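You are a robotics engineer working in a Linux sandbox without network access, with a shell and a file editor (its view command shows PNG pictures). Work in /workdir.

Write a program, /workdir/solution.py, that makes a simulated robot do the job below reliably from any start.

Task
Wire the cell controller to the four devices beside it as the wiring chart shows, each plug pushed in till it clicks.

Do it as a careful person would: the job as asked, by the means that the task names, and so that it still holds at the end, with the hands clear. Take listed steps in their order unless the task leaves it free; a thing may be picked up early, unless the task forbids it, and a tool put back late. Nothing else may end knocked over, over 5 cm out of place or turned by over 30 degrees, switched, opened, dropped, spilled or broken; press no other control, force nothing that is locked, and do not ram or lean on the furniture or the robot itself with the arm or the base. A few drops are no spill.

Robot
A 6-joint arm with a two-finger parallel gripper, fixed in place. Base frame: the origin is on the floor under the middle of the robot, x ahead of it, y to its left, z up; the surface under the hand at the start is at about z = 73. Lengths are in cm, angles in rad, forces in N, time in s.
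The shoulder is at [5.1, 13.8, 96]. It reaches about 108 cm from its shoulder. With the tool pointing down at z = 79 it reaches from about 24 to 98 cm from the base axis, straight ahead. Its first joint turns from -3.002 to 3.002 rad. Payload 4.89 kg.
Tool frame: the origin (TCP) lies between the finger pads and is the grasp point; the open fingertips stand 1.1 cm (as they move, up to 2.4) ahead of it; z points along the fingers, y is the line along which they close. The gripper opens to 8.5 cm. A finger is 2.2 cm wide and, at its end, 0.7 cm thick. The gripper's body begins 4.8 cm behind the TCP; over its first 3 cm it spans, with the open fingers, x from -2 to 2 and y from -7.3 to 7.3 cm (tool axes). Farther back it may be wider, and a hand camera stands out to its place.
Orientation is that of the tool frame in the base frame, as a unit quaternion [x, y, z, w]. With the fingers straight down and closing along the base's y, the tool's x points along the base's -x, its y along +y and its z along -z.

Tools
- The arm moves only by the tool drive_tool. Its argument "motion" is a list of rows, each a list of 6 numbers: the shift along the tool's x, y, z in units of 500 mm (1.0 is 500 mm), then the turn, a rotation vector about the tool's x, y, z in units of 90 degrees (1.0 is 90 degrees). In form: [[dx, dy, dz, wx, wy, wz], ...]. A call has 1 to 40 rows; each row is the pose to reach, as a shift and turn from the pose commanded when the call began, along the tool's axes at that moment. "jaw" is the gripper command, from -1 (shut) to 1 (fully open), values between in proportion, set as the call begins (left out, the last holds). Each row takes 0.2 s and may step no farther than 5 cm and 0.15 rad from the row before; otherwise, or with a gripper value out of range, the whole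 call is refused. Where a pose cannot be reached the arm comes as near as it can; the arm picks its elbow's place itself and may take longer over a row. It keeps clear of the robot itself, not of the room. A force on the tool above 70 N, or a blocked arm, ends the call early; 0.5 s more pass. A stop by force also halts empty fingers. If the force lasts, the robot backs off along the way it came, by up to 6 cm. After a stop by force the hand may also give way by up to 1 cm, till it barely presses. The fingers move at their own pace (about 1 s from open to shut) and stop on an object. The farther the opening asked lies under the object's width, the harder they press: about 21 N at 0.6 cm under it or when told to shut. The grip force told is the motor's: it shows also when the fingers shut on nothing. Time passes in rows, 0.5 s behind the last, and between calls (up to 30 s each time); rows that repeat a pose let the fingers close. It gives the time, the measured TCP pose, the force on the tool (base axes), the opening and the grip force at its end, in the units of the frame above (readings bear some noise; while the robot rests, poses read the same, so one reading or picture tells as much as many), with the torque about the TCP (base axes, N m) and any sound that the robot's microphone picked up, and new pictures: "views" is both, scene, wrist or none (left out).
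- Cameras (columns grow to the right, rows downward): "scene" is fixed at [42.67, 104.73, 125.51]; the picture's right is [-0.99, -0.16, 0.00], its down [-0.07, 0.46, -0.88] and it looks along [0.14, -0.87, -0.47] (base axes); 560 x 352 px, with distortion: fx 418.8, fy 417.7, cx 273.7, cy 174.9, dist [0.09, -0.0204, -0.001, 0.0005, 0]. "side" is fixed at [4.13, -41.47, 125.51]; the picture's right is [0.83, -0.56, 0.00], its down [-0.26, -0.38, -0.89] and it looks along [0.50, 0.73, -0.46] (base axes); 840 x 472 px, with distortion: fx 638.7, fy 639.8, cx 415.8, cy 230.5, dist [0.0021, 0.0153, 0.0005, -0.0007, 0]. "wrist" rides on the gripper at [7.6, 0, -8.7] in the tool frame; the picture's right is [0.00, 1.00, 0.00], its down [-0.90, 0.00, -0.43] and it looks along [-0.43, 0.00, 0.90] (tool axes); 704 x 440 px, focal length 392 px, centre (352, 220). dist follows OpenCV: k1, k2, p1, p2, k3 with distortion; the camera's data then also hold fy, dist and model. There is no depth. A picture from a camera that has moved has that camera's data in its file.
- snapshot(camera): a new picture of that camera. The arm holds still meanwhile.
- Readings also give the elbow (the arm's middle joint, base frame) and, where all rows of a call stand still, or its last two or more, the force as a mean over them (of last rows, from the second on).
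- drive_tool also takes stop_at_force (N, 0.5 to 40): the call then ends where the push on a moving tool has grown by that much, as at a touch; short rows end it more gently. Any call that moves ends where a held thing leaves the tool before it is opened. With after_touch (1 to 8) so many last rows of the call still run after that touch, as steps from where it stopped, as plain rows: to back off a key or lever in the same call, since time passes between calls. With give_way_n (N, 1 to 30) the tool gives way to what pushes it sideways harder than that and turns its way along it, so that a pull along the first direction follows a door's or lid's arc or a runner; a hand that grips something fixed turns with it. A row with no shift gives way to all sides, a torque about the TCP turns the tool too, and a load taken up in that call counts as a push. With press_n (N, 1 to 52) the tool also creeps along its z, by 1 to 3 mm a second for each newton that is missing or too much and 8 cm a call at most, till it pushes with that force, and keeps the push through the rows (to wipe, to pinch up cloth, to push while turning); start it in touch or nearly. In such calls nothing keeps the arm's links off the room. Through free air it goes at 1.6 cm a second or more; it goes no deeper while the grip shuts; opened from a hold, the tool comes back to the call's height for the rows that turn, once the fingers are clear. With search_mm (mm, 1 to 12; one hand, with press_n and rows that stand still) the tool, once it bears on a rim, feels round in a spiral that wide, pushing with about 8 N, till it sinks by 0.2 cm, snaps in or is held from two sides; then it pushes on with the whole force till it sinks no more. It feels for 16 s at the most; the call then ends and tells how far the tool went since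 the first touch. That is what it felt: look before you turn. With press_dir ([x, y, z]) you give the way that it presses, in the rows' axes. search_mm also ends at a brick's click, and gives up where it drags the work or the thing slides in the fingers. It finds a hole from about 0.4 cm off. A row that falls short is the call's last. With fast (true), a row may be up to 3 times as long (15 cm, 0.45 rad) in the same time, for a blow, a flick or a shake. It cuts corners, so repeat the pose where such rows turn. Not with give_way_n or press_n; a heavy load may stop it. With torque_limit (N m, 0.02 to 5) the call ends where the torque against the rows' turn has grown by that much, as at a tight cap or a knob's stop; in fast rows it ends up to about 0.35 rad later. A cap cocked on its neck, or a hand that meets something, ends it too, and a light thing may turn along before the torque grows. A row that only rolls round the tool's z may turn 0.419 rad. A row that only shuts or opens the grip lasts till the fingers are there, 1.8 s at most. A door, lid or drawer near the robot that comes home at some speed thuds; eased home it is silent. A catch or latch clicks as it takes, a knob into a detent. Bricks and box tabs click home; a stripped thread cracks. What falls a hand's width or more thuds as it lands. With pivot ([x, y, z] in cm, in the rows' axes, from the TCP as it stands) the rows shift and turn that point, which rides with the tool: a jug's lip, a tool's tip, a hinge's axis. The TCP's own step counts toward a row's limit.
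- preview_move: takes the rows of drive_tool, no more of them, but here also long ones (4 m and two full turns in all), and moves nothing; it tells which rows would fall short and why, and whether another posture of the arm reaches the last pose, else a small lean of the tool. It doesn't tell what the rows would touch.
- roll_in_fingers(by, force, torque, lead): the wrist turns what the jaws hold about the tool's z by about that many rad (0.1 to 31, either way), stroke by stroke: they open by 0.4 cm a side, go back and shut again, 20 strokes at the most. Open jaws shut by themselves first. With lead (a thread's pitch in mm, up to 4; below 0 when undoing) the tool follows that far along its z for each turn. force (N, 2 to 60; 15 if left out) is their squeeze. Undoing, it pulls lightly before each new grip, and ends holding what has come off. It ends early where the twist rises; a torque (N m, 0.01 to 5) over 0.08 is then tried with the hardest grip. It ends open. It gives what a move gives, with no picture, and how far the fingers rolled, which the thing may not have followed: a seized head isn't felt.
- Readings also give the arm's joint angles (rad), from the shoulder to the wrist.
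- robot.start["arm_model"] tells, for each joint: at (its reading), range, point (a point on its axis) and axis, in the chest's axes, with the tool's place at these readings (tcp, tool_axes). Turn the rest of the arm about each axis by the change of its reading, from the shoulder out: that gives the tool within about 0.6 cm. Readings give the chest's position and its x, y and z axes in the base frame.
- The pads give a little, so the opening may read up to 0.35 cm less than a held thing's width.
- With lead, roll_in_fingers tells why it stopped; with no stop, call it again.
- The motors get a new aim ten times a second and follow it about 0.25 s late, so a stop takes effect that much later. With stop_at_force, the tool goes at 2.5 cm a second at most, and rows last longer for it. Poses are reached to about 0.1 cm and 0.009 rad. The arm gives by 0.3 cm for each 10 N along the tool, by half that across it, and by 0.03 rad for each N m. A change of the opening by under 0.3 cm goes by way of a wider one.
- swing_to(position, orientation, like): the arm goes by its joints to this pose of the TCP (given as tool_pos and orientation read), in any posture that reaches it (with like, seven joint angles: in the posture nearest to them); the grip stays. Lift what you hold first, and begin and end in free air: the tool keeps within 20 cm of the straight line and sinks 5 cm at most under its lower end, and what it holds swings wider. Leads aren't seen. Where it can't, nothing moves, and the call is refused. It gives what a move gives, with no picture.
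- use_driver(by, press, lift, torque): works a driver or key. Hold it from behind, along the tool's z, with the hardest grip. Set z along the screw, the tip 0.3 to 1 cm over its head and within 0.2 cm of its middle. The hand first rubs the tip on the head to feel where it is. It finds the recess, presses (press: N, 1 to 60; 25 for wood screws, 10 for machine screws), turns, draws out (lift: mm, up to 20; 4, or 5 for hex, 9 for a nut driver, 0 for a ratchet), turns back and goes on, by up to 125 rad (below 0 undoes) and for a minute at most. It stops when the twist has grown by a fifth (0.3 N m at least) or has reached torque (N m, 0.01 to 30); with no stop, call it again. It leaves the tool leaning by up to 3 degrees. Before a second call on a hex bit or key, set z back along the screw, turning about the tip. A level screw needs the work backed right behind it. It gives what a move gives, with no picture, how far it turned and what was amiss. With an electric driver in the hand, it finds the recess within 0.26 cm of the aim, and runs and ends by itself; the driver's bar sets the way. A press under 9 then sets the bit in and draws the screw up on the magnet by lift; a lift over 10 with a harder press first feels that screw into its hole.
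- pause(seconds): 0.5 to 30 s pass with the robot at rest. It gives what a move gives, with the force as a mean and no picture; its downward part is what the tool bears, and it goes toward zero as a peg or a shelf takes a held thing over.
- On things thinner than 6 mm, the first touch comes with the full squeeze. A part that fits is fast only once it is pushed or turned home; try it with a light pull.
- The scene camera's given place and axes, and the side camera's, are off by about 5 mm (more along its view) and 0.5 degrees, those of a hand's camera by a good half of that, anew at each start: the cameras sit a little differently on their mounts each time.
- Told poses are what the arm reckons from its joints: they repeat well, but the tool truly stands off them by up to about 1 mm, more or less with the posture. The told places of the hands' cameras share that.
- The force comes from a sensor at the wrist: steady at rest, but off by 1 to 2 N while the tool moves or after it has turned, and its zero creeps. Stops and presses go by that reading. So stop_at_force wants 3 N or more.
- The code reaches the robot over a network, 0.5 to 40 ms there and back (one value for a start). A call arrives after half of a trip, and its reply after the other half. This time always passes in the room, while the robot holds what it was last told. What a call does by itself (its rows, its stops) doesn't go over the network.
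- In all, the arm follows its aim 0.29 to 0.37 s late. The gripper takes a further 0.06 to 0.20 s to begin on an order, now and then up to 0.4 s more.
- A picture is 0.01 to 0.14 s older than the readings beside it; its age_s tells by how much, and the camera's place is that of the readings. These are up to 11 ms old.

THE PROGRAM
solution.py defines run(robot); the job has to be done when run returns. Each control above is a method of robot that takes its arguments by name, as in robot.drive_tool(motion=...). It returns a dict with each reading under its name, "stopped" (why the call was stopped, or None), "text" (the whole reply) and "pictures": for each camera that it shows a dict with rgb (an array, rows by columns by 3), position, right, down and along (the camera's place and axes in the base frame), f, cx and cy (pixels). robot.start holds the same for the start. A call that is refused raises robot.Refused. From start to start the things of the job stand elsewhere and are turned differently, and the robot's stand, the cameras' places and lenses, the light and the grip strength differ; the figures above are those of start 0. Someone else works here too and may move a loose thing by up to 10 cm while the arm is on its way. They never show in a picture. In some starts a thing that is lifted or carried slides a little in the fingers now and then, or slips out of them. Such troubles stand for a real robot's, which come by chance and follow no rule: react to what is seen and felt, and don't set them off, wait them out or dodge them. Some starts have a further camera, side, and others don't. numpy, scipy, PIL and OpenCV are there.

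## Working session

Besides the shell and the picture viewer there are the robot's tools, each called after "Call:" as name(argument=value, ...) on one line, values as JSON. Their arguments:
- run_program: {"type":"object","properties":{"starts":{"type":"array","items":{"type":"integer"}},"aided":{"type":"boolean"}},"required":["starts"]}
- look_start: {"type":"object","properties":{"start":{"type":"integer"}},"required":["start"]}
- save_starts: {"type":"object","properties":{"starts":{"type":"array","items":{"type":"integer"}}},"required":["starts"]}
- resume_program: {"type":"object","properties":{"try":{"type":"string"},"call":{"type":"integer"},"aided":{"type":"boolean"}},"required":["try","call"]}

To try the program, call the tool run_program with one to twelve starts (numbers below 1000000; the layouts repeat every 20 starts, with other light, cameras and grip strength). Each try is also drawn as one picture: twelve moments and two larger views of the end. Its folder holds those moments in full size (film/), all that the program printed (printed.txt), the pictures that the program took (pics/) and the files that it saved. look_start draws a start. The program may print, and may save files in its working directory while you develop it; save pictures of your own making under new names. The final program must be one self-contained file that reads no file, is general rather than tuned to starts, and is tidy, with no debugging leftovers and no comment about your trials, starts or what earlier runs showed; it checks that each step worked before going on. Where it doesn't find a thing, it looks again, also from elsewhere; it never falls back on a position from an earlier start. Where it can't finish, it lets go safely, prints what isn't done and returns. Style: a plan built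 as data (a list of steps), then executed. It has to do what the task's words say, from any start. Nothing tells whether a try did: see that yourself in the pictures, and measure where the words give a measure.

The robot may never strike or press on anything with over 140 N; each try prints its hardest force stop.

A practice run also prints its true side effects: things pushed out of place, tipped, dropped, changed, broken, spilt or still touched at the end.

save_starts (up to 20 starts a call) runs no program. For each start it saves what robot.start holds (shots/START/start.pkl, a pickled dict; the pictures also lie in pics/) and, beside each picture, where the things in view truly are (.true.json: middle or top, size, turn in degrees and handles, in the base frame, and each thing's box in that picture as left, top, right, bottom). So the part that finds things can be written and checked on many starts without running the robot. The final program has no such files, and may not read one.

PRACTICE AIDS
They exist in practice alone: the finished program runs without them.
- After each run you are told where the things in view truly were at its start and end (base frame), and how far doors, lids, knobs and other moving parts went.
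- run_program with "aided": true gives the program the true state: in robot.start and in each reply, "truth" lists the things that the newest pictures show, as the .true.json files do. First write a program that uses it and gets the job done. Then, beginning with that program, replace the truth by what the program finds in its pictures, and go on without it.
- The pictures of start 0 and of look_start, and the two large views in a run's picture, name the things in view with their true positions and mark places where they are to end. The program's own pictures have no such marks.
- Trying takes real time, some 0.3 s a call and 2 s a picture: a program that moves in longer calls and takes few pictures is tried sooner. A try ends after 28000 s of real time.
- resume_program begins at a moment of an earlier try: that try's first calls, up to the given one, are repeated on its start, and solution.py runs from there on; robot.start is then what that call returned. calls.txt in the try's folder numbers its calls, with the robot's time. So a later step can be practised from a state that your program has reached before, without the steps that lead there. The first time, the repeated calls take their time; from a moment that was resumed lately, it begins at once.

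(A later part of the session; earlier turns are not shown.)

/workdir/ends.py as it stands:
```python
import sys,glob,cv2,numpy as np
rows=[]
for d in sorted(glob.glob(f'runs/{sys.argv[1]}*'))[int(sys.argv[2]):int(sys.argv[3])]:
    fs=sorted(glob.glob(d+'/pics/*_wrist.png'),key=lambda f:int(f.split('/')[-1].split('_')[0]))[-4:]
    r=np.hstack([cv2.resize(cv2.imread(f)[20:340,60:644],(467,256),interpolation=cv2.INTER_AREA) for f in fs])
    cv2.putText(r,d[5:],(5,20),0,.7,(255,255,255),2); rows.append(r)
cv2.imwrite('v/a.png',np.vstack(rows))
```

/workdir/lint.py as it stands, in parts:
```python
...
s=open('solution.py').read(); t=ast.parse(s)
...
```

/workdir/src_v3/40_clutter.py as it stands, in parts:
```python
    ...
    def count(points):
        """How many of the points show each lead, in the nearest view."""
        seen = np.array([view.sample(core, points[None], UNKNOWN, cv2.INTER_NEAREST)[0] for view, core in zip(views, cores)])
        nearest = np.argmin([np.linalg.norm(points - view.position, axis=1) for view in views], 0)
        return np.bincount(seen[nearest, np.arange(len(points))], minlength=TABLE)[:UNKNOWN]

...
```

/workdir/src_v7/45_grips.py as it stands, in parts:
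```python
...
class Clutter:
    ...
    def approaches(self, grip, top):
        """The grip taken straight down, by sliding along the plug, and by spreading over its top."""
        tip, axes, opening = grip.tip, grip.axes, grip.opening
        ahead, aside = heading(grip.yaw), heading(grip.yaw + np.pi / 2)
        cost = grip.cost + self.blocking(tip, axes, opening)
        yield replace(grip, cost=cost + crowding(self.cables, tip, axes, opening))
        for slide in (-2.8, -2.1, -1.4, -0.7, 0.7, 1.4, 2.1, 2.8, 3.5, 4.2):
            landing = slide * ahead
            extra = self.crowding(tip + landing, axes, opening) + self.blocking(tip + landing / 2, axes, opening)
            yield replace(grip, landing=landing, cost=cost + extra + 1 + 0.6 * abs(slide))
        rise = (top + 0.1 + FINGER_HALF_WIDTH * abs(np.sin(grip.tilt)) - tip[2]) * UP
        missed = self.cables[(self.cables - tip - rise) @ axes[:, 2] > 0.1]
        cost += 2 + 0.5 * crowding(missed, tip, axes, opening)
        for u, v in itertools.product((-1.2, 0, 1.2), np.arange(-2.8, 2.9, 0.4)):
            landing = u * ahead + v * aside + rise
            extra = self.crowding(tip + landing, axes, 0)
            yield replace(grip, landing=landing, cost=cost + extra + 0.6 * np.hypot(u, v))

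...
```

View /workdir/v/a.png

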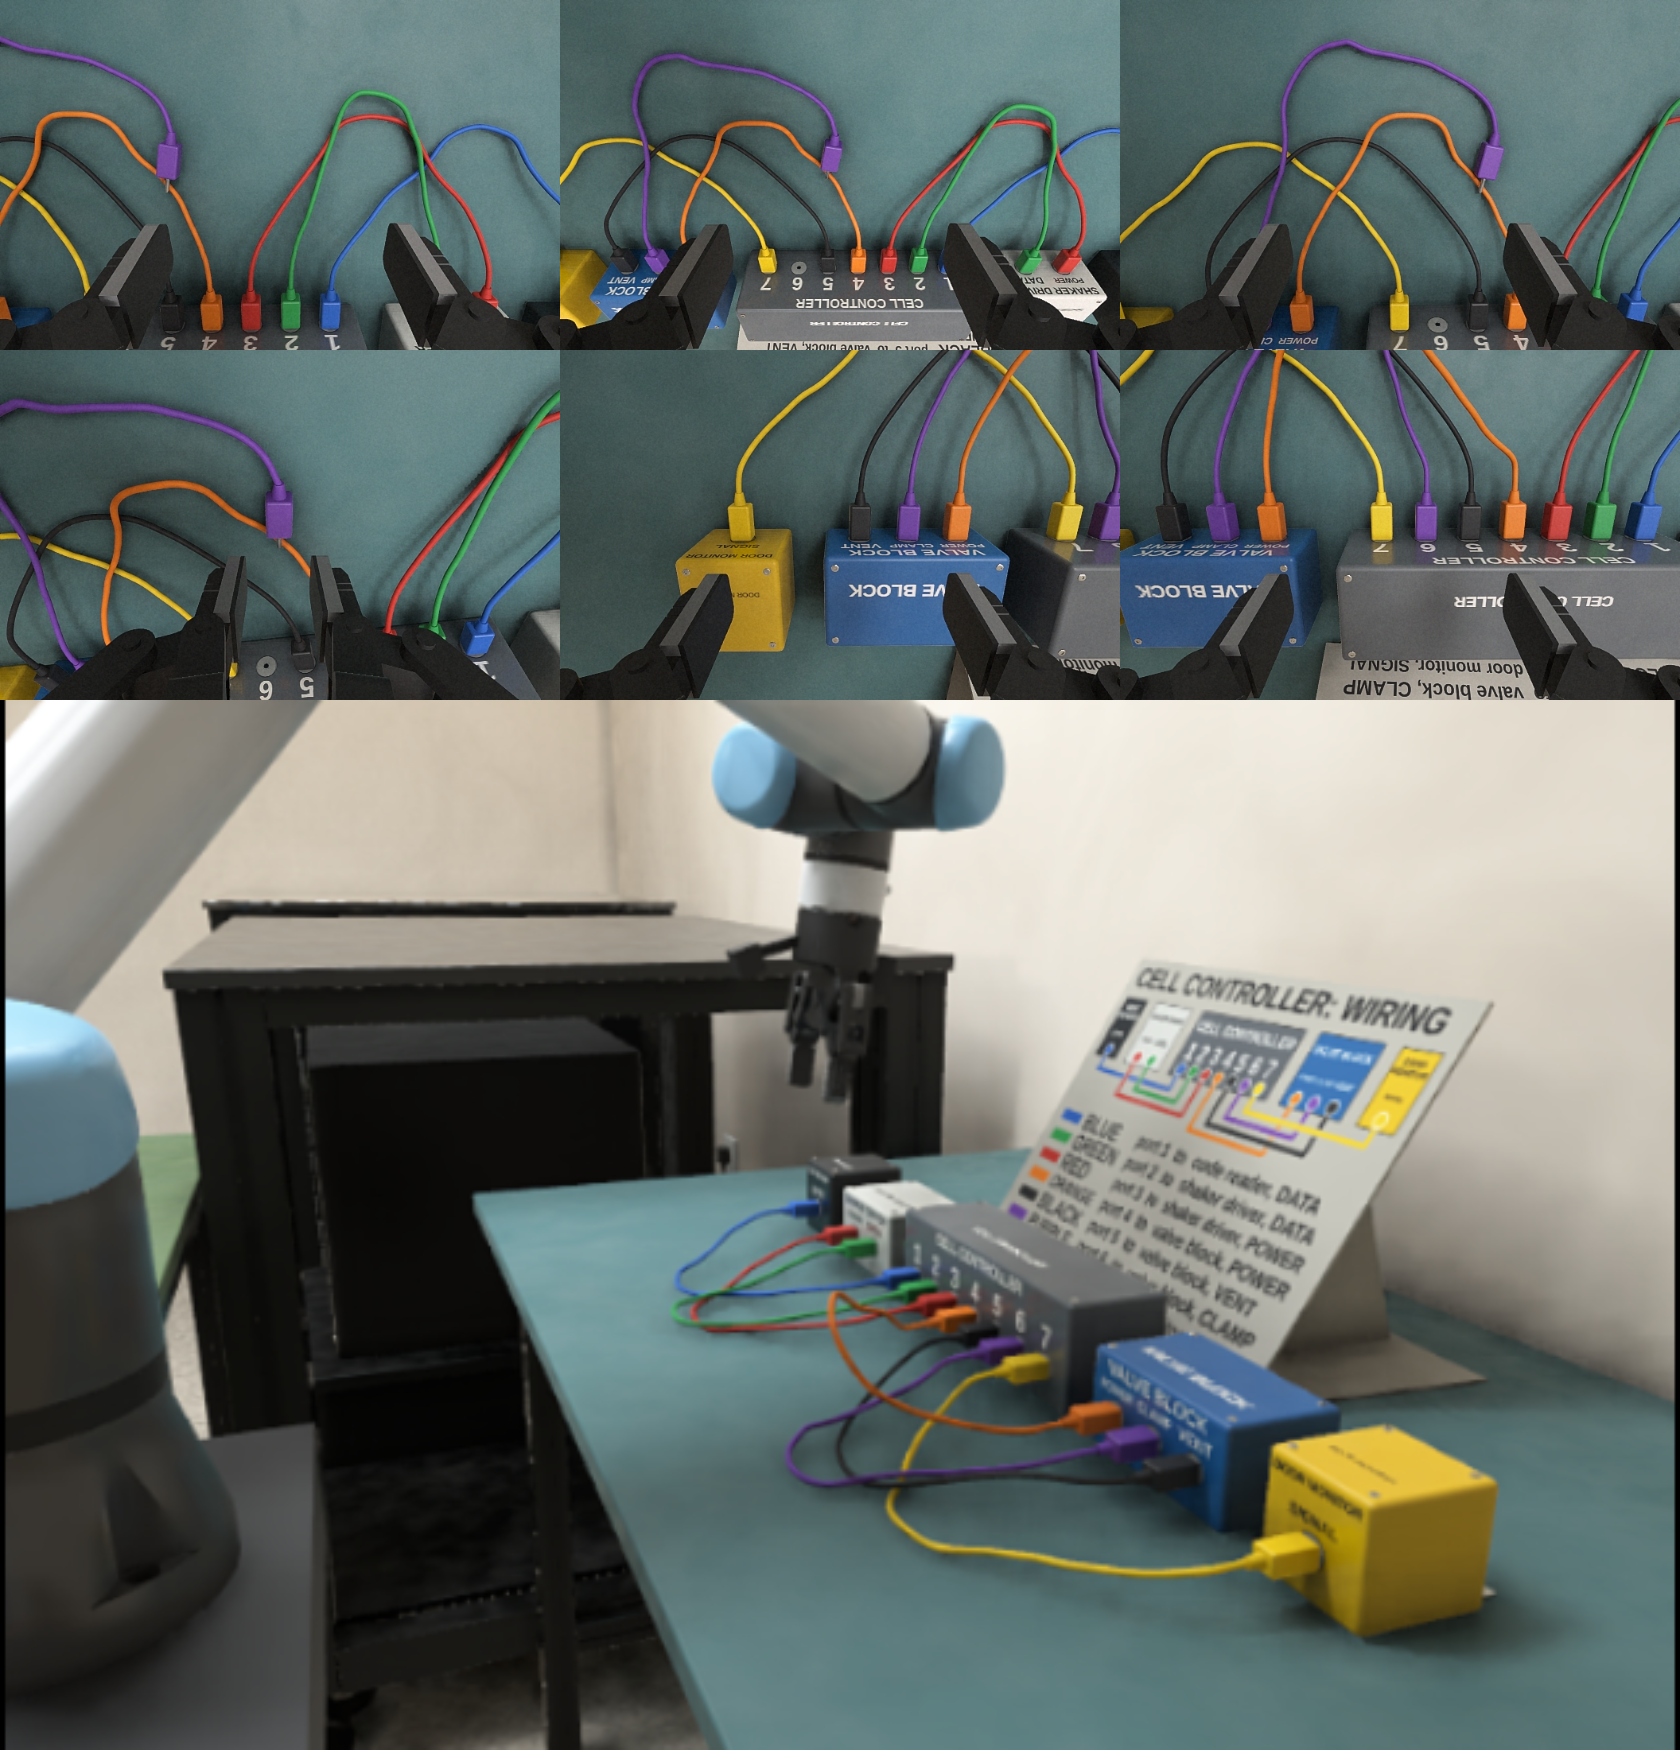

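```bash
cd /workdir && python ends.py 026 0 6; for s in 148 153 147; do echo == $s; grep -B3 -A4 '!' runs/026_start$s/steps.txt; done
```

```text
== 148
36 red 3 -4.5,6.0,0.7 -25 m0.99 wire t14 L[0. 0. 0.] c0.0 pinned
56 free black
   at [-19.7  16.4   0. ] yaw 96 c5.0 L[-0.3  2.8  0. ] -> [-28.   7.] from [-8. -4. 26.]
64 ! the fingers shut to 0.00 cm at the black lead
73 orange 4 -6.9,-9.3,0.7 -4 m0.99 wire t14 L[0. 0. 0.] c0.0 
95 orange POWER -7.0,-13.6,0.7 -24 m0.99 wire t14 L[0. 0. 0.] c0.0 
117 purple 6 -12.5,-29.0,0.7 -17 m0.99 wire t14 L[0. 0. 0.] c0.0 
139 purple CLAMP -13.7,-32.3,0.7 -67 m0.99 wire t14 L[0. 0. 0.] c0.0 
--
201 yellow SIGNAL -8.4,-33.5,0.7 -49 m0.99 wire t14 L[0. 0. 0.] c0.0 
220 free black
   at [-19.4  14.    0. ] yaw 101 c4.9 L[-0.5  2.8  0. ] -> [-29. -19.] from [ -9. -30.  26.]
228 ! the fingers shut to 0.00 cm at the black lead
234 free black
   at [-12.2  11.4   0. ] yaw -55 c5.5 L[0. 0. 0.] -> [-32.   5.] from [-18. -18.  31.]
243   clear True hang 27 at [-12.  11.  53.]
256 black VENT -17.8,-12.6,1.0 -29 m0.97 wire t14 L[0. 0. 0.] c2.3 
== 153
82 green DATA -12.5,29.5,0.7 64 m0.99 wire t14 L[0. 0. 0.] c0.0 
101 free blue
   at [-20.7   7.4   1.2] yaw -4 c5.5 L[0. 0. 0.] -> [-32.  25.] from [-9. 25. 27.]
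108 ! the fingers shut to 0.00 cm at the blue lead
114 free blue
   at [-20.7   9.2   0. ] yaw 91 c3.4 L[0. 0. 0.] -> [-32.  36.] from [-11.  24.  27.]
123   clear True hang 24 at [-21.   9.  46.]
136 blue 1 -19.2,21.8,0.7 -33 m0.99 wire t14 L[0. 0. 0.] c0.0 
== 147
   at [-22.1  -0.9   0. ] yaw 68 c2.0 L[0. 0. 0.] -> [-31.  -4.] from [-16. -21.  26.]
172   clear True hang 22 at [-22.  -1.  44.]
185 black 5 -15.8,-14.3,0.7 -45 m0.96 wire t26 L[0. 0. 0.] c0.9 pinned
189 ! the fingers shut to 1.89 cm at the black lead
198 black 5 -15.7,-14.3,0.7 -44 m0.96 wire t26 L[-2.8  0.   0. ] c5.8 pinned
222 black VENT -20.6,-20.8,0.7 -78 m0.99 wire t14 L[0. 0. 0.] c0.0 
244 red POWER -8.8,10.5,0.7 -20 m0.99 wire t14 L[0. 0. 0.] c0.0 
266 red 3 -10.2,6.6,0.7 -46 m0.99 wire t14 L[0. 0. 0.] c0.0 
```

View /workdir/v/a.png

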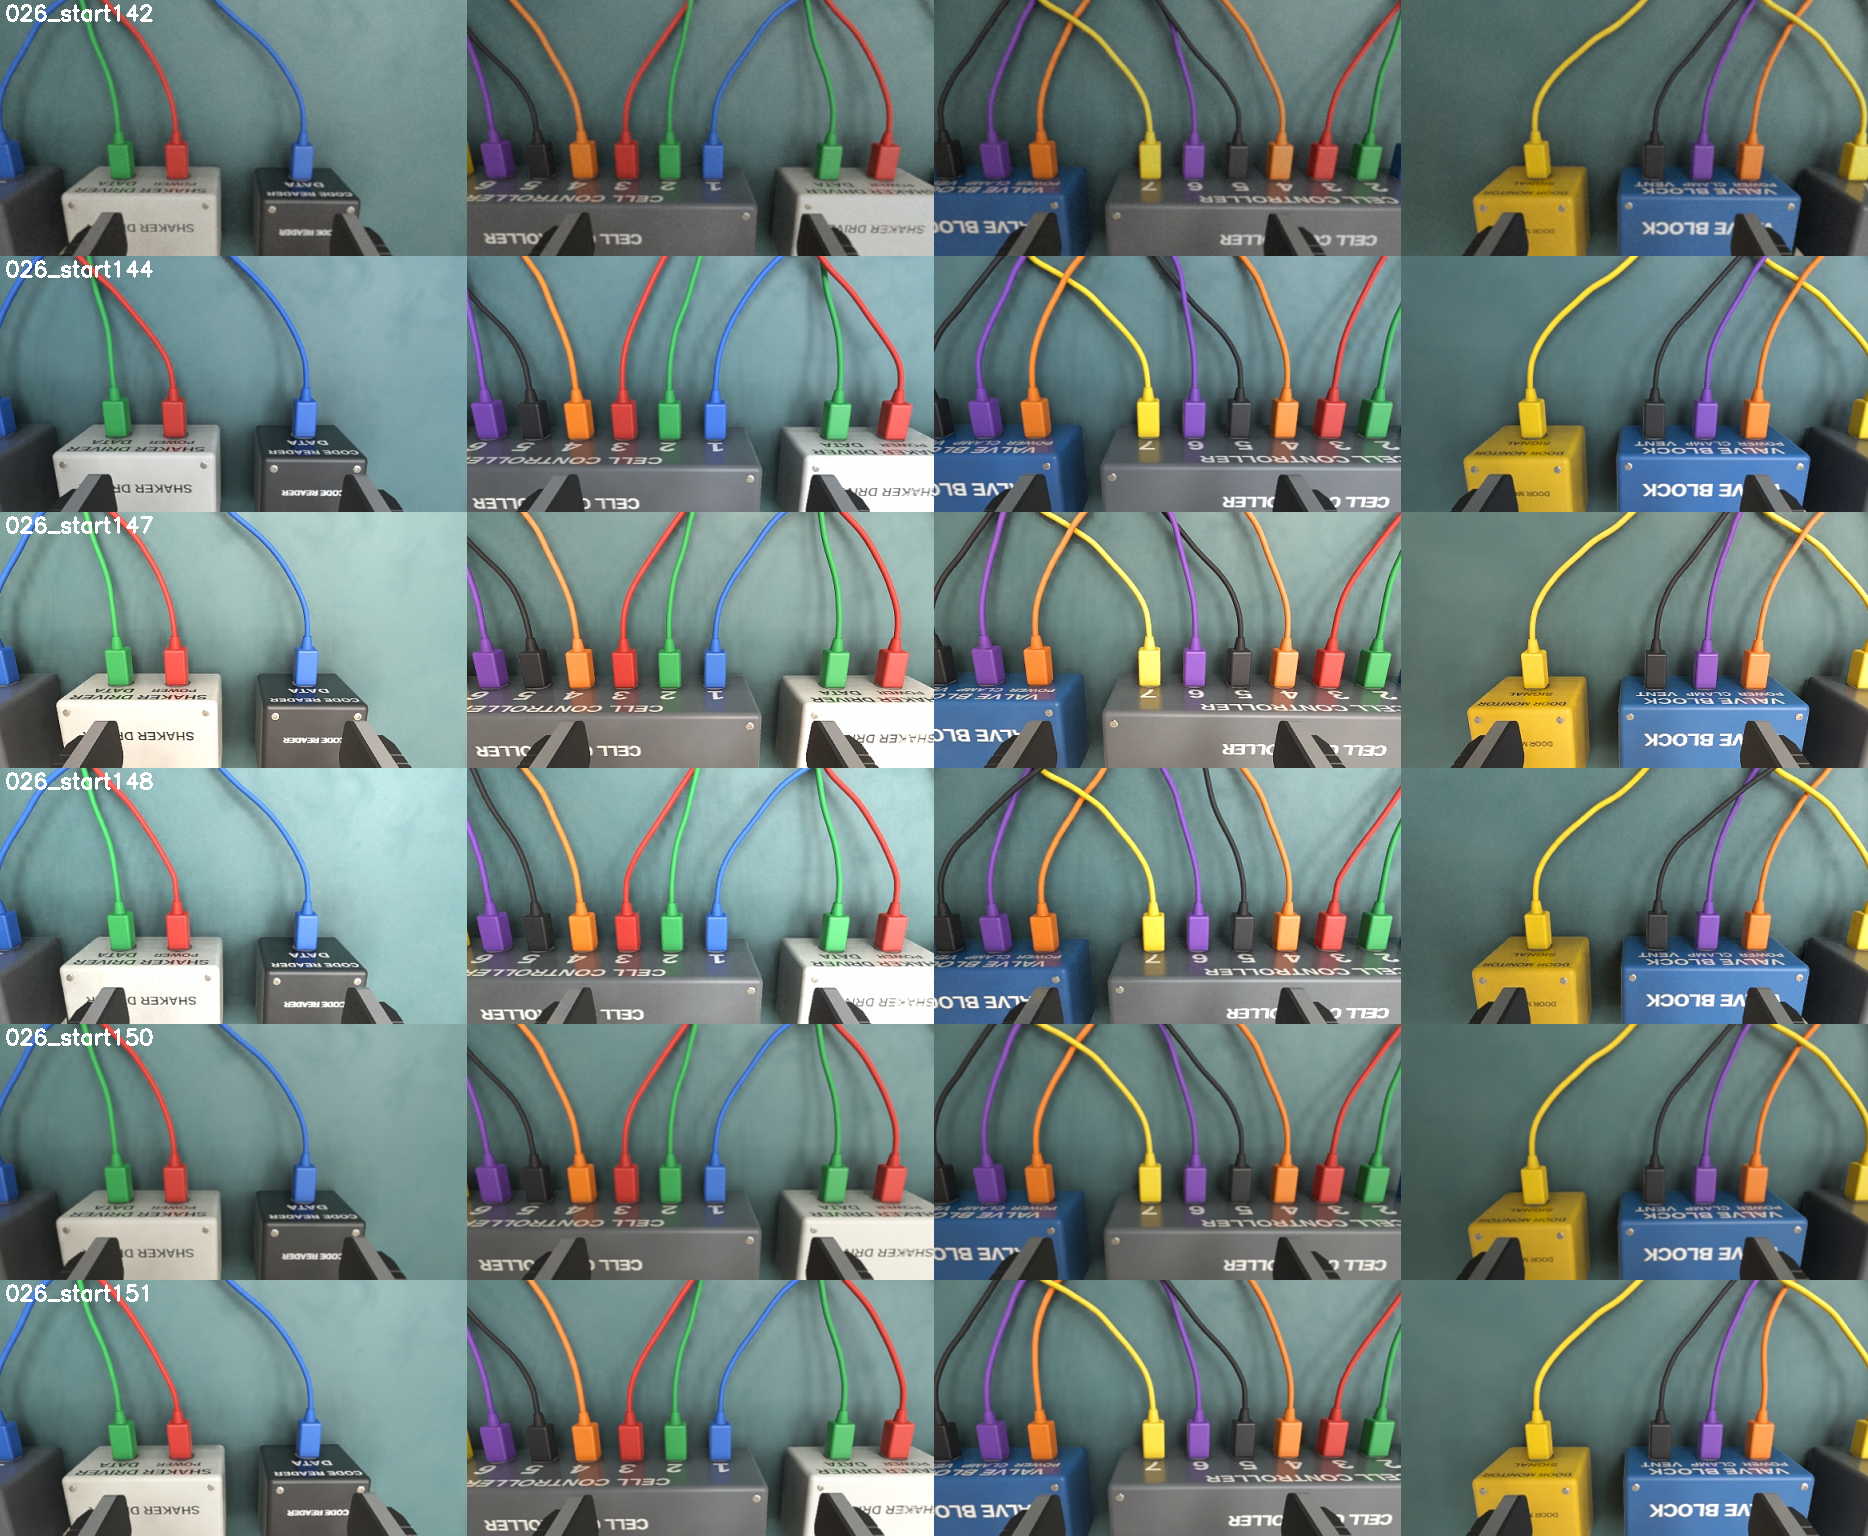

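```bash
cd /workdir && python - <<'E'
def sub(p,a,b):
    p='src/'+p; s=open(p).read(); assert s.count(a)==1,(p,a,s.count(a)); open(p,'w').write(s.replace(a,b))
sub('45_grips.py',"""        for slide in (-2.8, -2.1, -1.4, -0.7, 0.7, 1.4, 2.1, 2.8, 3.5, 4.2):
""","""        slides = (-1.4, -0.7, 0.7, 1.4) + (() if grip.use == "lift" else (-2.8, -2.1, 2.1, 2.8, 3.5, 4.2))
        for slide in slides:
""")
E
./build.sh && python lint.py && python -c "import solution" && awk 'length>120' solution.py | wc -l && grep -n "open(\|LOG\|Spy\|import " solution.py; md5sum solution.py; rm -rf src_v7; cp -r src src_v7; cp solution.py final_v7.py
```

```text
blank-line issues []
0
7:import copy
8:import functools
9:import itertools
10:from collections import Counter
11:from dataclasses import dataclass, field, replace
13:import cv2
14:import numpy as np
15:from scipy.ndimage import distance_transform_edt, map_coordinates, maximum_filter
16:from scipy.optimize import least_squares
17:from scipy.spatial.transform import Rotation
cfd9ffd180949cba92dd70b8afdde4e3  solution.py
```

Call:
run_program(starts=[160,161,163,165,166,169,177,178,179,168,195,162])

```text
start 160: the program ran to its end; ended at 1066 s after 403 calls; force stops 0; side effects: none; picture: runs/027_start160/film.png
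truly, at the start (base frame, cm): blue lead middle [41.9, 46.2, 73.3]; blue plug middle [52.4, 51.3, 73.7], turned -75.0 degrees; blue plug middle [53.5, 47.0, 73.7], turned -75.0 degrees; green lead middle [52.9, 55.1, 73.3]; green plug middle [63.1, 51.5, 73.7], turned -106.0 degrees; green plug middle [61.8, 47.3, 73.7], turned -106.0 degrees; red lead middle [44.5, 39.5, 73.3]; red plug middle [55.7, 42.3, 73.7], turned -87.0 degrees; red plug middle [55.9, 37.9, 73.7], turned -87.0 degrees; orange lead middle [52.2, 25.7, 73.4]; orange plug middle [63.5, 24.1, 73.7], turned -107.0 degrees; orange plug middle [62.2, 19.9, 73.7], turned -109.0 degrees; black lead middle [48.3, 32.2, 73.4]; black plug middle [60.0, 33.4, 73.7], turned -94.0 degrees; black plug middle [59.5, 29.2, 73.7], turned -94.0 degrees; purple lead middle [52.4, -7.8, 73.3]
truly, at the end (base frame, cm): blue lead middle [55.6, 52.5, 74.3]; blue plug middle [65.3, 64.0, 75.8], turned -90.0 degrees; blue plug middle [65.3, 40.7, 75.8], turned -90.0 degrees; green lead middle [54.7, 45.5, 74.6]; green plug middle [65.3, 49.8, 75.8], turned -90.0 degrees; green plug middle [65.3, 37.3, 75.8], turned -90.0 degrees; red lead middle [55.0, 44.2, 74.4]; red plug middle [65.1, 54.2, 75.8], turned -90.0 degrees; red plug middle [65.1, 33.9, 75.8], turned -90.0 degrees; orange lead middle [55.4, 20.1, 74.4]; orange plug middle [65.1, 30.5, 75.8], turned -90.0 degrees; orange plug middle [65.1, 11.8, 75.8], turned -90.0 degrees; black lead middle [55.4, 15.9, 74.5]; black plug middle [65.3, 27.1, 75.8], turned -90.0 degrees; black plug middle [65.3, 4.2, 75.8], turned -91.0 degrees; purple lead middle [54.5, 16.5, 74.4]
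the fingers shut to 1.88 cm at the black lead

start 161: the program ran to its end; ended at 1136 s after 413 calls; force stops 0; side effects: none; picture: runs/027_start161/film.png
truly, at the start (base frame, cm): blue lead middle [62.6, 39.1, 73.4]; blue plug middle [71.1, 47.1, 73.7], turned -57.0 degrees; blue plug middle [73.4, 43.4, 73.7], turned -58.0 degrees; green lead middle [52.3, 50.5, 73.3]; green plug middle [64.0, 50.3, 73.7], turned -102.0 degrees; green plug middle [63.1, 46.0, 73.7], turned -102.0 degrees; red lead middle [58.2, 34.6, 73.3]; red plug middle [69.3, 37.5, 73.7], turned -86.0 degrees; red plug middle [69.6, 33.1, 73.7], turned -87.0 degrees; orange lead middle [61.4, 10.8, 73.3]; orange plug middle [71.2, 16.4, 73.7], turned -67.0 degrees; orange plug middle [72.9, 12.4, 73.7], turned -67.0 degrees; black lead middle [59.4, 24.5, 73.3]; black plug middle [70.5, 27.9, 73.7], turned -84.0 degrees; black plug middle [71.0, 23.5, 73.7], turned -84.0 degrees; purple lead middle [50.9, -2.0, 73.3]
truly, at the end (base frame, cm): blue lead middle [65.6, 47.2, 74.9]; blue plug middle [75.3, 59.0, 75.8], turned -90.0 degrees; blue plug middle [75.3, 35.7, 75.8], turned -90.0 degrees; green lead middle [64.2, 38.7, 74.4]; green plug middle [75.3, 44.8, 75.8], turned -90.0 degrees; green plug middle [75.3, 32.3, 75.8], turned -90.0 degrees; red lead middle [65.0, 39.3, 74.3]; red plug middle [75.1, 49.2, 75.8], turned -89.0 degrees; red plug middle [75.1, 28.9, 75.8], turned -90.0 degrees; orange lead middle [64.8, 16.7, 74.3]; orange plug middle [75.1, 25.5, 75.8], turned -90.0 degrees; orange plug middle [75.1, 6.8, 75.8], turned -90.0 degrees; black lead middle [65.6, 10.7, 74.4]; black plug middle [75.3, 22.1, 75.8], turned -90.0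 degrees; black plug middle [75.3, -0.8, 75.8], turned -90.0 degrees; purple lead middle [64.8, 11.8, 74.6]
the fingers shut to 1.92 cm at the yellow lead

start 163: the program ran to its end; ended at 1159 s after 422 calls; force stops 0; side effects: none; picture: runs/027_start163/film.png
truly, at the start (base frame, cm): blue lead middle [49.8, 44.5, 73.3]; blue plug middle [58.3, 52.5, 73.7], turned -57.0 degrees; blue plug middle [60.7, 48.8, 73.7], turned -57.0 degrees; green lead middle [50.0, 64.7, 73.3]; green plug middle [61.6, 63.4, 73.7], turned -107.0 degrees; green plug middle [60.3, 59.2, 73.7], turned -107.0 degrees; red lead middle [51.1, 36.6, 73.3]; red plug middle [61.4, 41.6, 73.7], turned -75.0 degrees; red plug middle [62.5, 37.4, 73.7], turned -75.0 degrees; orange lead middle [49.7, 24.1, 73.3]; orange plug middle [61.0, 23.6, 73.7], turned -101.0 degrees; orange plug middle [60.5, 20.0, 73.7], turned -100.0 degrees; black lead middle [48.5, 30.4, 73.4]; black plug middle [60.2, 32.7, 73.7], turned -84.0 degrees; black plug middle [59.6, 28.9, 73.7], turned -85.0 degrees; purple lead middle [40.9, 0.5, 73.3]
truly, at the end (base frame, cm): blue lead middle [55.6, 51.8, 75.2]; blue plug middle [65.3, 64.0, 75.8], turned -90.0 degrees; blue plug middle [65.3, 40.7, 75.8], turned -90.0 degrees; green lead middle [54.2, 43.7, 74.4]; green plug middle [65.3, 49.8, 75.8], turned -90.0 degrees; green plug middle [65.3, 37.3, 75.8], turned -90.0 degrees; red lead middle [55.1, 44.1, 74.3]; red plug middle [65.1, 54.2, 75.8], turned -90.0 degrees; red plug middle [65.1, 33.9, 75.8], turned -90.0 degrees; orange lead middle [54.8, 21.0, 74.5]; orange plug middle [65.1, 30.5, 75.8], turned -90.0 degrees; orange plug middle [65.1, 11.8, 75.8],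 turned -90.0 degrees; black lead middle [55.6, 15.6, 74.4]; black plug middle [65.3, 27.1, 75.8], turned -90.0 degrees; black plug middle [65.3, 4.2, 75.8], turned -90.0 degrees; purple lead middle [54.4, 15.8, 74.6]
the fingers shut to 2.04 cm at the purple lead
the fingers met something at the purple lead

start 165: the program ran to its end; ended at 1006 s after 389 calls; force stops 0; side effects: none; picture: runs/027_start165/film.png
truly, at the start (base frame, cm): blue lead middle [41.5, 49.4, 73.4]; blue plug middle [53.0, 52.8, 73.7], turned -82.0 degrees; blue plug middle [52.8, 48.6, 73.7], turned -81.0 degrees; green lead middle [51.1, 53.8, 73.3]; green plug middle [62.7, 53.8, 73.7], turned -101.0 degrees; green plug middle [61.9, 49.4, 73.7], turned -101.0 degrees; red lead middle [47.4, 43.7, 73.5]; red plug middle [58.7, 44.6, 73.7], turned -94.0 degrees; red plug middle [58.4, 40.2, 73.7], turned -95.0 degrees; orange lead middle [48.0, 19.6, 73.3]; orange plug middle [58.5, 24.3, 73.7], turned -77.0 degrees; orange plug middle [59.5, 20.1, 73.7], turned -77.0 degrees; black lead middle [50.9, 29.8, 73.3]; black plug middle [61.2, 35.4, 73.7], turned -73.0 degrees; black plug middle [62.5, 31.2, 73.7], turned -73.0 degrees; purple lead middle [53.0, -9.4, 73.3]
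truly, at the end (base frame, cm): blue lead middle [55.6, 52.3, 74.4]; blue plug middle [65.3, 64.0, 75.8], turned -89.0 degrees; blue plug middle [65.3, 40.7, 75.8], turned -90.0 degrees; green lead middle [54.4, 44.6, 74.3]; green plug middle [65.3, 49.8, 75.8], turned -90.0 degrees; green plug middle [65.3, 37.3, 75.8], turned -91.0 degrees; red lead middle [55.1, 44.7, 74.9]; red plug middle [65.1, 54.2, 75.8], turned -90.0 degrees; red plug middle [65.1, 33.9, 75.8], turned -90.0 degrees; orange lead middle [54.8, 21.1, 74.3]; orange plug middle [65.1, 30.5, 75.8], turned -89.0 degrees; orange plug middle [65.1, 11.8, 75.8], turned -90.0 degrees; black lead middle [55.6, 15.6, 74.3]; black plug middle [65.3, 27.1, 75.8], turned -90.0 degrees; black plug middle [65.3, 4.2, 75.8], turned -90.0 degrees; purple lead middle [54.4, 15.9, 74.4]

start 166: the program ran to its end; ended at 1112 s after 405 calls; force stops 0; side effects: none; picture: runs/027_start166/film.png
truly, at the start (base frame, cm): blue lead middle [40.1, 50.9, 73.3]; blue plug middle [51.6, 50.6, 73.7], turned -101.0 degrees; blue plug middle [51.1, 46.4, 73.7], turned -103.0 degrees; green lead middle [48.3, 56.9, 73.3]; green plug middle [58.0, 63.3, 73.7], turned -67.0 degrees; green plug middle [59.7, 59.3, 73.7], turned -68.0 degrees; red lead middle [47.9, 40.0, 73.3]; red plug middle [59.4, 40.9, 73.7], turned -97.0 degrees; red plug middle [58.9, 36.5, 73.7], turned -97.0 degrees; orange lead middle [52.2, 18.6, 73.3]; orange plug middle [61.3, 22.7, 73.7], turned -54.0 degrees; orange plug middle [63.9, 19.2, 73.7], turned -54.0 degrees; black lead middle [48.3, 28.9, 73.3]; black plug middle [59.6, 31.8, 73.7], turned -87.0 degrees; black plug middle [59.8, 27.4, 73.7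], turned -87.0 degrees; purple lead middle [46.7, -3.5, 73.3]
truly, at the end (base frame, cm): blue lead middle [55.6, 52.4, 74.3]; blue plug middle [65.3, 64.0, 75.8], turned -90.0 degrees; blue plug middle [65.3, 40.7, 75.8], turned -90.0 degrees; green lead middle [54.2, 44.0, 74.5]; green plug middle [65.3, 49.8, 75.8], turned -90.0 degrees; green plug middle [65.3, 37.3, 75.7], turned -90.0 degrees; red lead middle [55.0, 44.0, 74.2]; red plug middle [65.1, 54.2, 75.8], turned -90.0 degrees; red plug middle [65.1, 33.9, 75.8], turned -90.0 degrees; orange lead middle [55.1, 22.4, 74.2]; orange plug middle [65.1, 30.5, 75.8], turned -89.0 degrees; orange plug middle [65.1, 11.8, 75.8], turned -90.0 degrees; black lead middle [55.5, 15.9, 74.4]; black plug middle [65.3, 27.1, 75.8], turned -90.0 degrees; black plug middle [65.3, 4.2, 75.8], turned -90.0 degrees; purple lead middle [54.7, 16.0, 75.0]

start 169: the program ran to its end; ended at 982 s after 379 calls; force stops 0; side effects: none; picture: runs/027_start169/film.png
truly, at the start (base frame, cm): blue lead middle [36.8, 39.3, 73.3]; blue plug middle [45.8, 46.7, 73.7], turned -62.0 degrees; blue plug middle [47.9, 42.8, 73.7], turned -62.0 degrees; green lead middle [40.6, 53.3, 73.3]; green plug middle [50.6, 59.2, 73.7], turned -70.0 degrees; green plug middle [52.1, 55.1, 73.7], turned -70.0 degrees; red lead middle [43.8, 35.2, 73.4]; red plug middle [55.0, 38.0, 73.7], turned -82.0 degrees; red plug middle [55.1, 34.2, 73.7], turned -84.0 degrees; orange lead middle [37.8, 22.0, 73.3]; orange plug middle [49.1, 19.8, 73.7], turned -112.0 degrees; orange plug middle [47.4, 15.7, 73.7], turned -112.0 degrees; black lead middle [45.9, 27.3, 73.3]; black plug middle [57.4, 25.6, 73.7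], turned -106.0 degrees; black plug middle [56.1, 21.4, 73.7], turned -110.0 degrees; purple lead middle [40.9, -1.4, 73.4]
truly, at the end (base frame, cm): blue lead middle [50.6, 47.3, 74.5]; blue plug middle [60.3, 59.0, 75.8], turned -90.0 degrees; blue plug middle [60.3, 35.7, 75.8], turned -90.0 degrees; green lead middle [49.2, 38.5, 74.4]; green plug middle [60.3, 44.8, 75.8], turned -90.0 degrees; green plug middle [60.3, 32.3, 75.8], turned -90.0 degrees; red lead middle [50.0, 39.1, 74.4]; red plug middle [60.1, 49.2, 75.8], turned -90.0 degrees; red plug middle [60.1, 28.9, 75.8], turned -90.0 degrees; orange lead middle [49.8, 16.0, 74.4]; orange plug middle [60.1, 25.5, 75.8], turned -90.0 degrees; orange plug middle [60.1, 6.8, 75.8], turned -90.0 degrees; black lead middle [50.6, 10.5, 74.4]; black plug middle [60.3, 22.1, 75.8], turned -90.0 degrees; black plug middle [60.3, -0.8, 75.8], turned -90.0 degrees; purple lead middle [49.4, 10.9, 74.6]

start 177: the program ran to its end; ended at 1016 s after 377 calls; force stops 0; side effects: none; picture: runs/027_start177/film.png
truly, at the start (base frame, cm): blue lead middle [48.8, 53.7, 73.3]; blue plug middle [60.3, 55.8, 73.7], turned -91.0 degrees; blue plug middle [60.2, 51.4, 73.7], turned -91.0 degrees; green lead middle [44.4, 70.0, 73.3]; green plug middle [55.9, 67.9, 73.7], turned -111.0 degrees; green plug middle [54.3, 63.8, 73.7], turned -111.0 degrees; red lead middle [45.2, 44.3, 73.3]; red plug middle [56.2, 47.6, 73.7], turned -84.0 degrees; red plug middle [56.6, 43.2, 73.7], turned -84.0 degrees; orange lead middle [47.4, 19.0, 73.3]; orange plug middle [55.9, 26.7, 73.7], turned -59.0 degrees; orange plug middle [58.2, 23.0, 73.7], turned -59.0 degrees; black lead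 middle [51.5, 33.1, 73.3]; black plug middle [62.8, 36.2, 73.7], turned -86.0 degrees; black plug middle [63.1, 31.8, 73.7], turned -86.0 degrees; purple lead middle [41.0, 8.3, 73.3]
truly, at the end (base frame, cm): blue lead middle [55.5, 57.2, 74.9]; blue plug middle [65.3, 69.0, 75.8], turned -90.0 degrees; blue plug middle [65.3, 45.7, 75.8], turned -90.0 degrees; green lead middle [54.2, 48.7, 74.4]; green plug middle [65.3, 54.8, 75.8], turned -90.0 degrees; green plug middle [65.3, 42.3, 75.8], turned -90.0 degrees; red lead middle [55.1, 49.1, 74.3]; red plug middle [65.1, 59.2, 75.8], turned -90.0 degrees; red plug middle [65.1, 38.9, 75.8], turned -90.0 degrees; orange lead middle [54.8, 26.1, 74.3]; orange plug middle [65.1, 35.5, 75.8], turned -89.0 degrees; orange plug middle [65.1, 16.8, 75.8], turned -90.0 degrees; black lead middle [55.5, 21.0, 74.7]; black plug middle [65.3, 32.1, 75.8], turned -90.0 degrees; black plug middle [65.3, 9.2, 75.8], turned -90.0 degrees; purple lead middle [54.5, 20.8, 74.4]

start 178: the program ran to its end; ended at 1050 s after 390 calls; force stops 0; side effects: none; picture: runs/027_start178/film.png
truly, at the start (base frame, cm): blue lead middle [56.0, 51.6, 73.3]; blue plug middle [67.7, 51.1, 73.7], turned -103.0 degrees; blue plug middle [66.7, 46.8, 73.7], turned -103.0 degrees; green lead middle [65.1, 58.4, 73.3]; green plug middle [74.9, 64.6, 73.7], turned -68.0 degrees; green plug middle [76.5, 60.5, 73.7], turned -68.0 degrees; red lead middle [58.3, 39.2, 73.3]; red plug middle [69.7, 40.2, 73.7], turned -96.0 degrees; red plug middle [69.3, 35.8, 73.7], turned -96.0 degrees; orange lead middle [65.1, 19.0, 73.4]; orange plug middle [75.4, 24.4, 73.7], turned -74.0 degrees; orange plug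 middle [76.4, 20.1, 73.7], turned -75.0 degrees; black lead middle [65.6, 29.8, 73.3]; black plug middle [76.9, 32.5, 73.7], turned -88.0 degrees; black plug middle [77.1, 28.1, 73.7], turned -88.0 degrees; purple lead middle [63.2, -1.2, 73.3]
truly, at the end (base frame, cm): blue lead middle [70.6, 52.4, 74.4]; blue plug middle [80.3, 64.0, 75.8], turned -90.0 degrees; blue plug middle [80.3, 40.7, 75.8], turned -90.0 degrees; green lead middle [69.2, 43.9, 74.5]; green plug middle [80.3, 49.8, 75.8], turned -90.0 degrees; green plug middle [80.3, 37.3, 75.8], turned -90.0 degrees; red lead middle [70.0, 44.2, 74.4]; red plug middle [80.1, 54.2, 75.8], turned -89.0 degrees; red plug middle [80.1, 33.9, 75.8], turned -90.0 degrees; orange lead middle [69.8, 21.2, 74.4]; orange plug middle [80.1, 30.5, 75.8], turned -90.0 degrees; orange plug middle [80.1, 11.8, 75.8], turned -91.0 degrees; black lead middle [70.5, 15.8, 74.8]; black plug middle [80.3, 27.1, 75.8], turned -90.0 degrees; black plug middle [80.3, 4.2, 75.8], turned -90.0 degrees; purple lead middle [69.5, 16.0, 74.3]

start 179: the program ran to its end; ended at 1054 s after 402 calls; force stops 0; side effects: none; picture: runs/027_start179/film.png
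truly, at the start (base frame, cm): blue lead middle [77.8, 0.2, 73.3]; blue plug middle [88.0, -5.3, 73.7], turned -128.0 degrees; blue plug middle [85.4, -8.9, 73.7], turned -133.0 degrees; green lead middle [83.8, 7.2, 73.3]; green plug middle [93.6, 1.0, 73.7], turned -134.0 degrees; green plug middle [90.5, -2.2, 73.7], turned -134.0 degrees; red lead middle [70.4, -2.1, 73.4]; red plug middle [76.6, -12.0, 73.7], turned -156.0 degrees; red plug middle [72.6, -13.2, 73.7], turned -164.0 degrees; orange lead middle [52.5, -22.1, 73.3]; orange plug middle [63.1, -26.7, 73.7], turned -124.0 degrees; orange plug middle [60.6, -30.3, 73.7], turned -124.0 degrees; black lead middle [64.4, -15.6, 73.3]; black plug middle [75.1, -20.5, 73.7], turned -125.0 degrees; black plug middle [72.5, -24.1, 73.7], turned -125.0 degrees; purple lead middle [46.2, -33.3, 73.3]
truly, at the end (base frame, cm): blue lead middle [82.8, -3.0, 74.8]; blue plug middle [98.5, -0.9, 75.8], turned -135.0 degrees; blue plug middle [82.0, -17.4, 75.8], turned -135.0 degrees; green lead middle [76.0, -7.8, 75.1]; green plug middle [88.4, -10.9, 75.9], turned -134.0 degrees; green plug middle [79.6, -19.7, 75.9], turned -135.0 degrees; red lead middle [76.8, -8.0, 74.9]; red plug middle [91.3, -7.7, 75.8], turned -132.0 degrees; red plug middle [77.1, -21.9, 75.9], turned -136.0 degrees; orange lead middle [60.5, -24.1, 74.2]; orange plug middle [74.7, -24.5, 75.8], turned -134.0 degrees; orange plug middle [61.5, -37.7, 75.8], turned -135.0 degrees; black lead middle [57.4, -28.1, 74.7]; black plug middle [72.5, -27.0, 75.8], turned -135.0 degrees; black plug middle [56.3, -43.2, 75.8], turned -135.0 degrees; purple lead middle [56.0, -28.7, 74.3]
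the fingers shut to 0.08 cm at the black lead
the blue lead slipped out

start 168: the program ran to its end; ended at 1015 s after 405 calls; force stops 0; side effects: none; picture: runs/027_start168/film.png
truly, at the start (base frame, cm): blue lead middle [41.5, 34.7, 73.3]; blue plug middle [52.9, 37.3, 73.7], turned -88.0 degrees; blue plug middle [53.1, 32.9, 73.7], turned -88.0 degrees; green lead middle [48.1, 45.0, 73.3]; green plug middle [59.7, 45.2, 73.7], turned -100.0 degrees; green plug middle [59.0, 40.9, 73.7], turned -100.0 degrees; red lead middle [45.4, 24.4, 73.6]; red plug middle [56.5, 27.9, 73.7], turned -83.0 degrees; red plug middle [56.7, 22.7, 73.7], turned -87.0 degrees; orange lead middle [48.2, 4.8, 73.3]; orange plug middle [59.6, 6.2, 73.7], turned -94.0 degrees; orange plug middle [59.3, 1.8, 73.7], turned -94.0 degrees; black lead middle [48.3, 21.7, 73.4]; black plug middle [59.3, 18.0, 73.7], turned -120.0 degrees; black plug middle [57.2, 14.1, 73.7], turned -117.0 degrees; purple lead middle [42.6, -11.6, 73.3]
truly, at the end (base frame, cm): blue lead middle [55.6, 37.4, 74.4]; blue plug middle [65.3, 49.0, 75.8], turned -90.0 degrees; blue plug middle [65.3, 25.7, 75.8], turned -90.0 degrees; green lead middle [54.2, 28.8, 74.4]; green plug middle [65.3, 34.8, 75.8], turned -90.0 degrees; green plug middle [65.3, 22.3, 75.8], turned -90.0 degrees; red lead middle [59.9, 23.6, 75.3]; red plug middle [65.0, 39.0, 75.8], turned -86.0 degrees; red plug middle [65.0, 18.9, 75.8], turned -89.0 degrees; orange lead middle [54.9, 6.0, 74.1]; orange plug middle [65.1, 15.5, 75.8], turned -89.0 degrees; orange plug middle [65.1, -3.2, 75.8], turned -90.0 degrees; black lead middle [57.8, 3.8, 75.4]; black plug middle [65.3,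 12.1, 75.8], turned -91.0 degrees; black plug middle [65.3, -10.8, 75.8], turned -91.0 degrees; purple lead middle [54.5, 0.9, 74.3]
the fingers met something at the black lead
the fingers shut to 0.03 cm at the black lead

start 195: the program ran to its end; ended at 1243 s after 469 calls; force stops 4, the hardest at 144 N; side effects: none; picture: runs/027_start195/film.png
truly, at the start (base frame, cm): blue lead middle [42.6, 46.1, 73.4]; blue plug middle [55.3, 47.4, 73.7], turned -87.0 degrees; blue plug middle [52.5, 43.4, 73.7], turned -85.0 degrees; green lead middle [42.4, 50.9, 73.4]; green plug middle [50.5, 59.3, 73.7], turned -55.0 degrees; green plug middle [53.1, 55.7, 73.7], turned -55.0 degrees; red lead middle [47.9, 38.0, 73.3]; red plug middle [59.3, 36.5, 73.7], turned -109.0 degrees; red plug middle [57.9, 32.3, 73.7], turned -109.0 degrees; orange lead middle [39.3, 20.8, 73.4]; orange plug middle [50.7, 18.8, 73.7], turned -111.0 degrees; orange plug middle [49.0, 14.5, 73.7], turned -111.0 degrees; black lead middle [46.0, 21.6, 73.9]; black plug middle [56.7, 25.9, 73.7], turned -78.0 degrees; black plug middle [57.6, 21.6, 73.7], turned -78.0 degrees; purple lead middle [34.6, -2.9, 73.3]
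truly, at the end (base frame, cm): blue lead middle [50.6, 47.3, 74.5]; blue plug middle [60.3, 59.0, 75.8], turned -89.0 degrees; blue plug middle [60.3, 35.7, 75.8], turned -90.0 degrees; green lead middle [49.2, 38.6, 74.5]; green plug middle [60.3, 44.8, 75.8], turned -90.0 degrees; green plug middle [60.3, 32.3, 75.9], turned -90.0 degrees; red lead middle [50.0, 39.1, 74.3]; red plug middle [60.1, 49.2, 75.8], turned -90.0 degrees; red plug middle [60.1, 28.9, 75.8], turned -90.0 degrees; orange lead middle [49.8, 16.1, 74.7]; orange plug middle [60.1, 25.5, 75.8], turned -90.0 degrees; orange plug middle [60.1, 6.8, 75.8], turned -90.0 degrees; black lead middle [50.5, 10.5, 74.6]; black plug middle [60.3, 22.1, 75.8], turned -89.0 degrees; black plug middle [60.3, -0.8, 75.8], turned -90.0 degrees; purple lead middle [49.6, 9.6, 74.8]
the fingers shut to 1.40 cm at the purple lead
the fingers shut to 1.96 cm at the purple lead
the fingers shut to 0.00 cm at the purple lead
the fingers shut to 0.36 cm at the purple lead

start 162: the program ran to its end; ended at 1039 s after 386 calls; force stops 0; side effects: none; picture: runs/027_start162/film.png
truly, at the start (base frame, cm): blue lead middle [49.8, 38.2, 73.3]; blue plug middle [61.5, 38.4, 73.7], turned -100.0 degrees; blue plug middle [60.7, 34.0, 73.7], turned -100.0 degrees; green lead middle [48.7, 51.0, 73.3]; green plug middle [60.0, 48.1, 73.7], turned -115.0 degrees; green plug middle [58.1, 44.1, 73.7], turned -115.0 degrees; red lead middle [55.1, 28.6, 73.3]; red plug middle [66.5, 30.4, 73.7], turned -92.0 degrees; red plug middle [66.3, 26.0, 73.7], turned -92.0 degrees; orange lead middle [52.3, 12.5, 73.4]; orange plug middle [62.3, 8.3, 73.7], turned -127.0 degrees; orange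 plug middle [61.3, 4.6, 73.7], turned -122.0 degrees; black lead middle [56.5, 17.3, 73.4]; black plug middle [68.3, 17.4, 73.7], turned -97.0 degrees; black plug middle [67.2, 13.2, 73.7], turned -100.0 degrees; purple lead middle [49.5, -11.1, 73.3]
truly, at the end (base frame, cm): blue lead middle [60.5, 37.3, 74.6]; blue plug middle [70.3, 49.0, 75.8], turned -90.0 degrees; blue plug middle [70.3, 25.7, 75.8], turned -90.0 degrees; green lead middle [59.2, 28.3, 74.4]; green plug middle [70.3, 34.8, 75.8], turned -90.0 degrees; green plug middle [70.3, 22.3, 75.8], turned -90.0 degrees; red lead middle [60.0, 29.2, 74.3]; red plug middle [70.1, 39.2, 75.8], turned -90.0 degrees; red plug middle [70.1, 18.9, 75.8], turned -90.0 degrees; orange lead middle [60.3, 5.1, 74.6]; orange plug middle [70.1, 15.5, 75.8], turned -90.0 degrees; orange plug middle [70.1, -3.2, 75.8], turned -90.0 degrees; black lead middle [60.9, 0.6, 74.7]; black plug middle [70.3, 12.1, 75.8], turned -90.0 degrees; black plug middle [70.3, -10.8, 75.8], turned -90.0 degrees; purple lead middle [59.5, 1.5, 74.4]
```

```bash
cd /workdir; ls runs/027_start195; sed -n 1,3p runs/027_start195/calls.txt | cut -c1-400; grep -n -i "stop\b\|stopped\|force above\|blocked" runs/027_start195/calls.txt | cut -c1-250 | head; cat runs/027_start195/pics/001_wrist.json | head -c 700; cat dev.py
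```

```text
calls.txt
film
film.png
pics
printed.txt
solution.py
1 2.6 s drive_tool
2 6.2 s drive_tool
3 8.4 s drive_tool
{"position": [35.6, 11.28, 102.38], "right": [0.0258, 0.9997, 0.002], "down": [0.6988, -0.0195, 0.715], "along": [0.7148, -0.0171, -0.6991], "f": 392.5, "cx": 352.0, "cy": 220.0, "age_s": 0.08}import json, cv2, numpy as np, glob
def load(path):
    path=path.replace('.png','')
    d=json.load(open(path+'.json'))
    for k in ('position','right','down','along','dist'):
        if k in d: d[k]=np.array(d[k],float)
    d['rgb']=cv2.imread(path+'.png')[:,:,::-1].copy()
    return d
def proj(c,P):
    P=np.asarray(P,float); q=(P-c['position'])@np.stack([c['right'],c['down'],c['along']],1)
    return np.stack([c['f']*q[...,0]/q[...,2]+c['cx'],c['f']*q[...,1]/q[...,2]+c['cy']],-1)
def ray(c,uv):
    d=c['along']+(uv[0]-c['cx'])/c['f']*c['right']+(uv[1]-c['cy'])/c['f']*c['down']; return d/np.linalg.norm(d)
def tri(obs):
    A=np.zeros((3,3));b=np.zeros(3)
    for c,uv in obs:
        d=ray(c,uv);M=np.eye(3)-np.outer(d,d);A+=M;b+=M@c['position']
    X=np.linalg.solve(A,b); return X,[np.round(proj(c,X)-uv,1).tolist() for c,uv in obs]
def rect(c,o,u,v,w,h,s):
    a,b=np.meshgrid(np.arange(int(w*s))/s,np.arange(int(h*s))/s)
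    P=np.array(o)+a[...,None]*np.array(u)+b[...,None]*np.array(v)
    m=proj(c,P).astype(np.float32)
    return cv2.remap(c['rgb'],m[...,0],m[...,1],cv2.INTER_CUBIC)
def runlog(run):
    """records of a run, each with .file for its wrist picture"""
    recs=[json.loads(l) for l in open(f'runs/{run}/log.jsonl')]
    files=[(f[:-5],json.load(open(f))['position']) for f in sorted(glob.glob(f'runs/{run}/pics/*_wrist.json'))]
    i=0
    for r in recs:
        if 'wrist' in r.get('cams',{}):
            j=i
            while j<len(files) and np.abs(np.array(files[j][1])-r['cams']['wrist']).max()>1e-6: j+=1
            if j<len(files): r['file']=files[j][0]; i=j+1
    return recs
```

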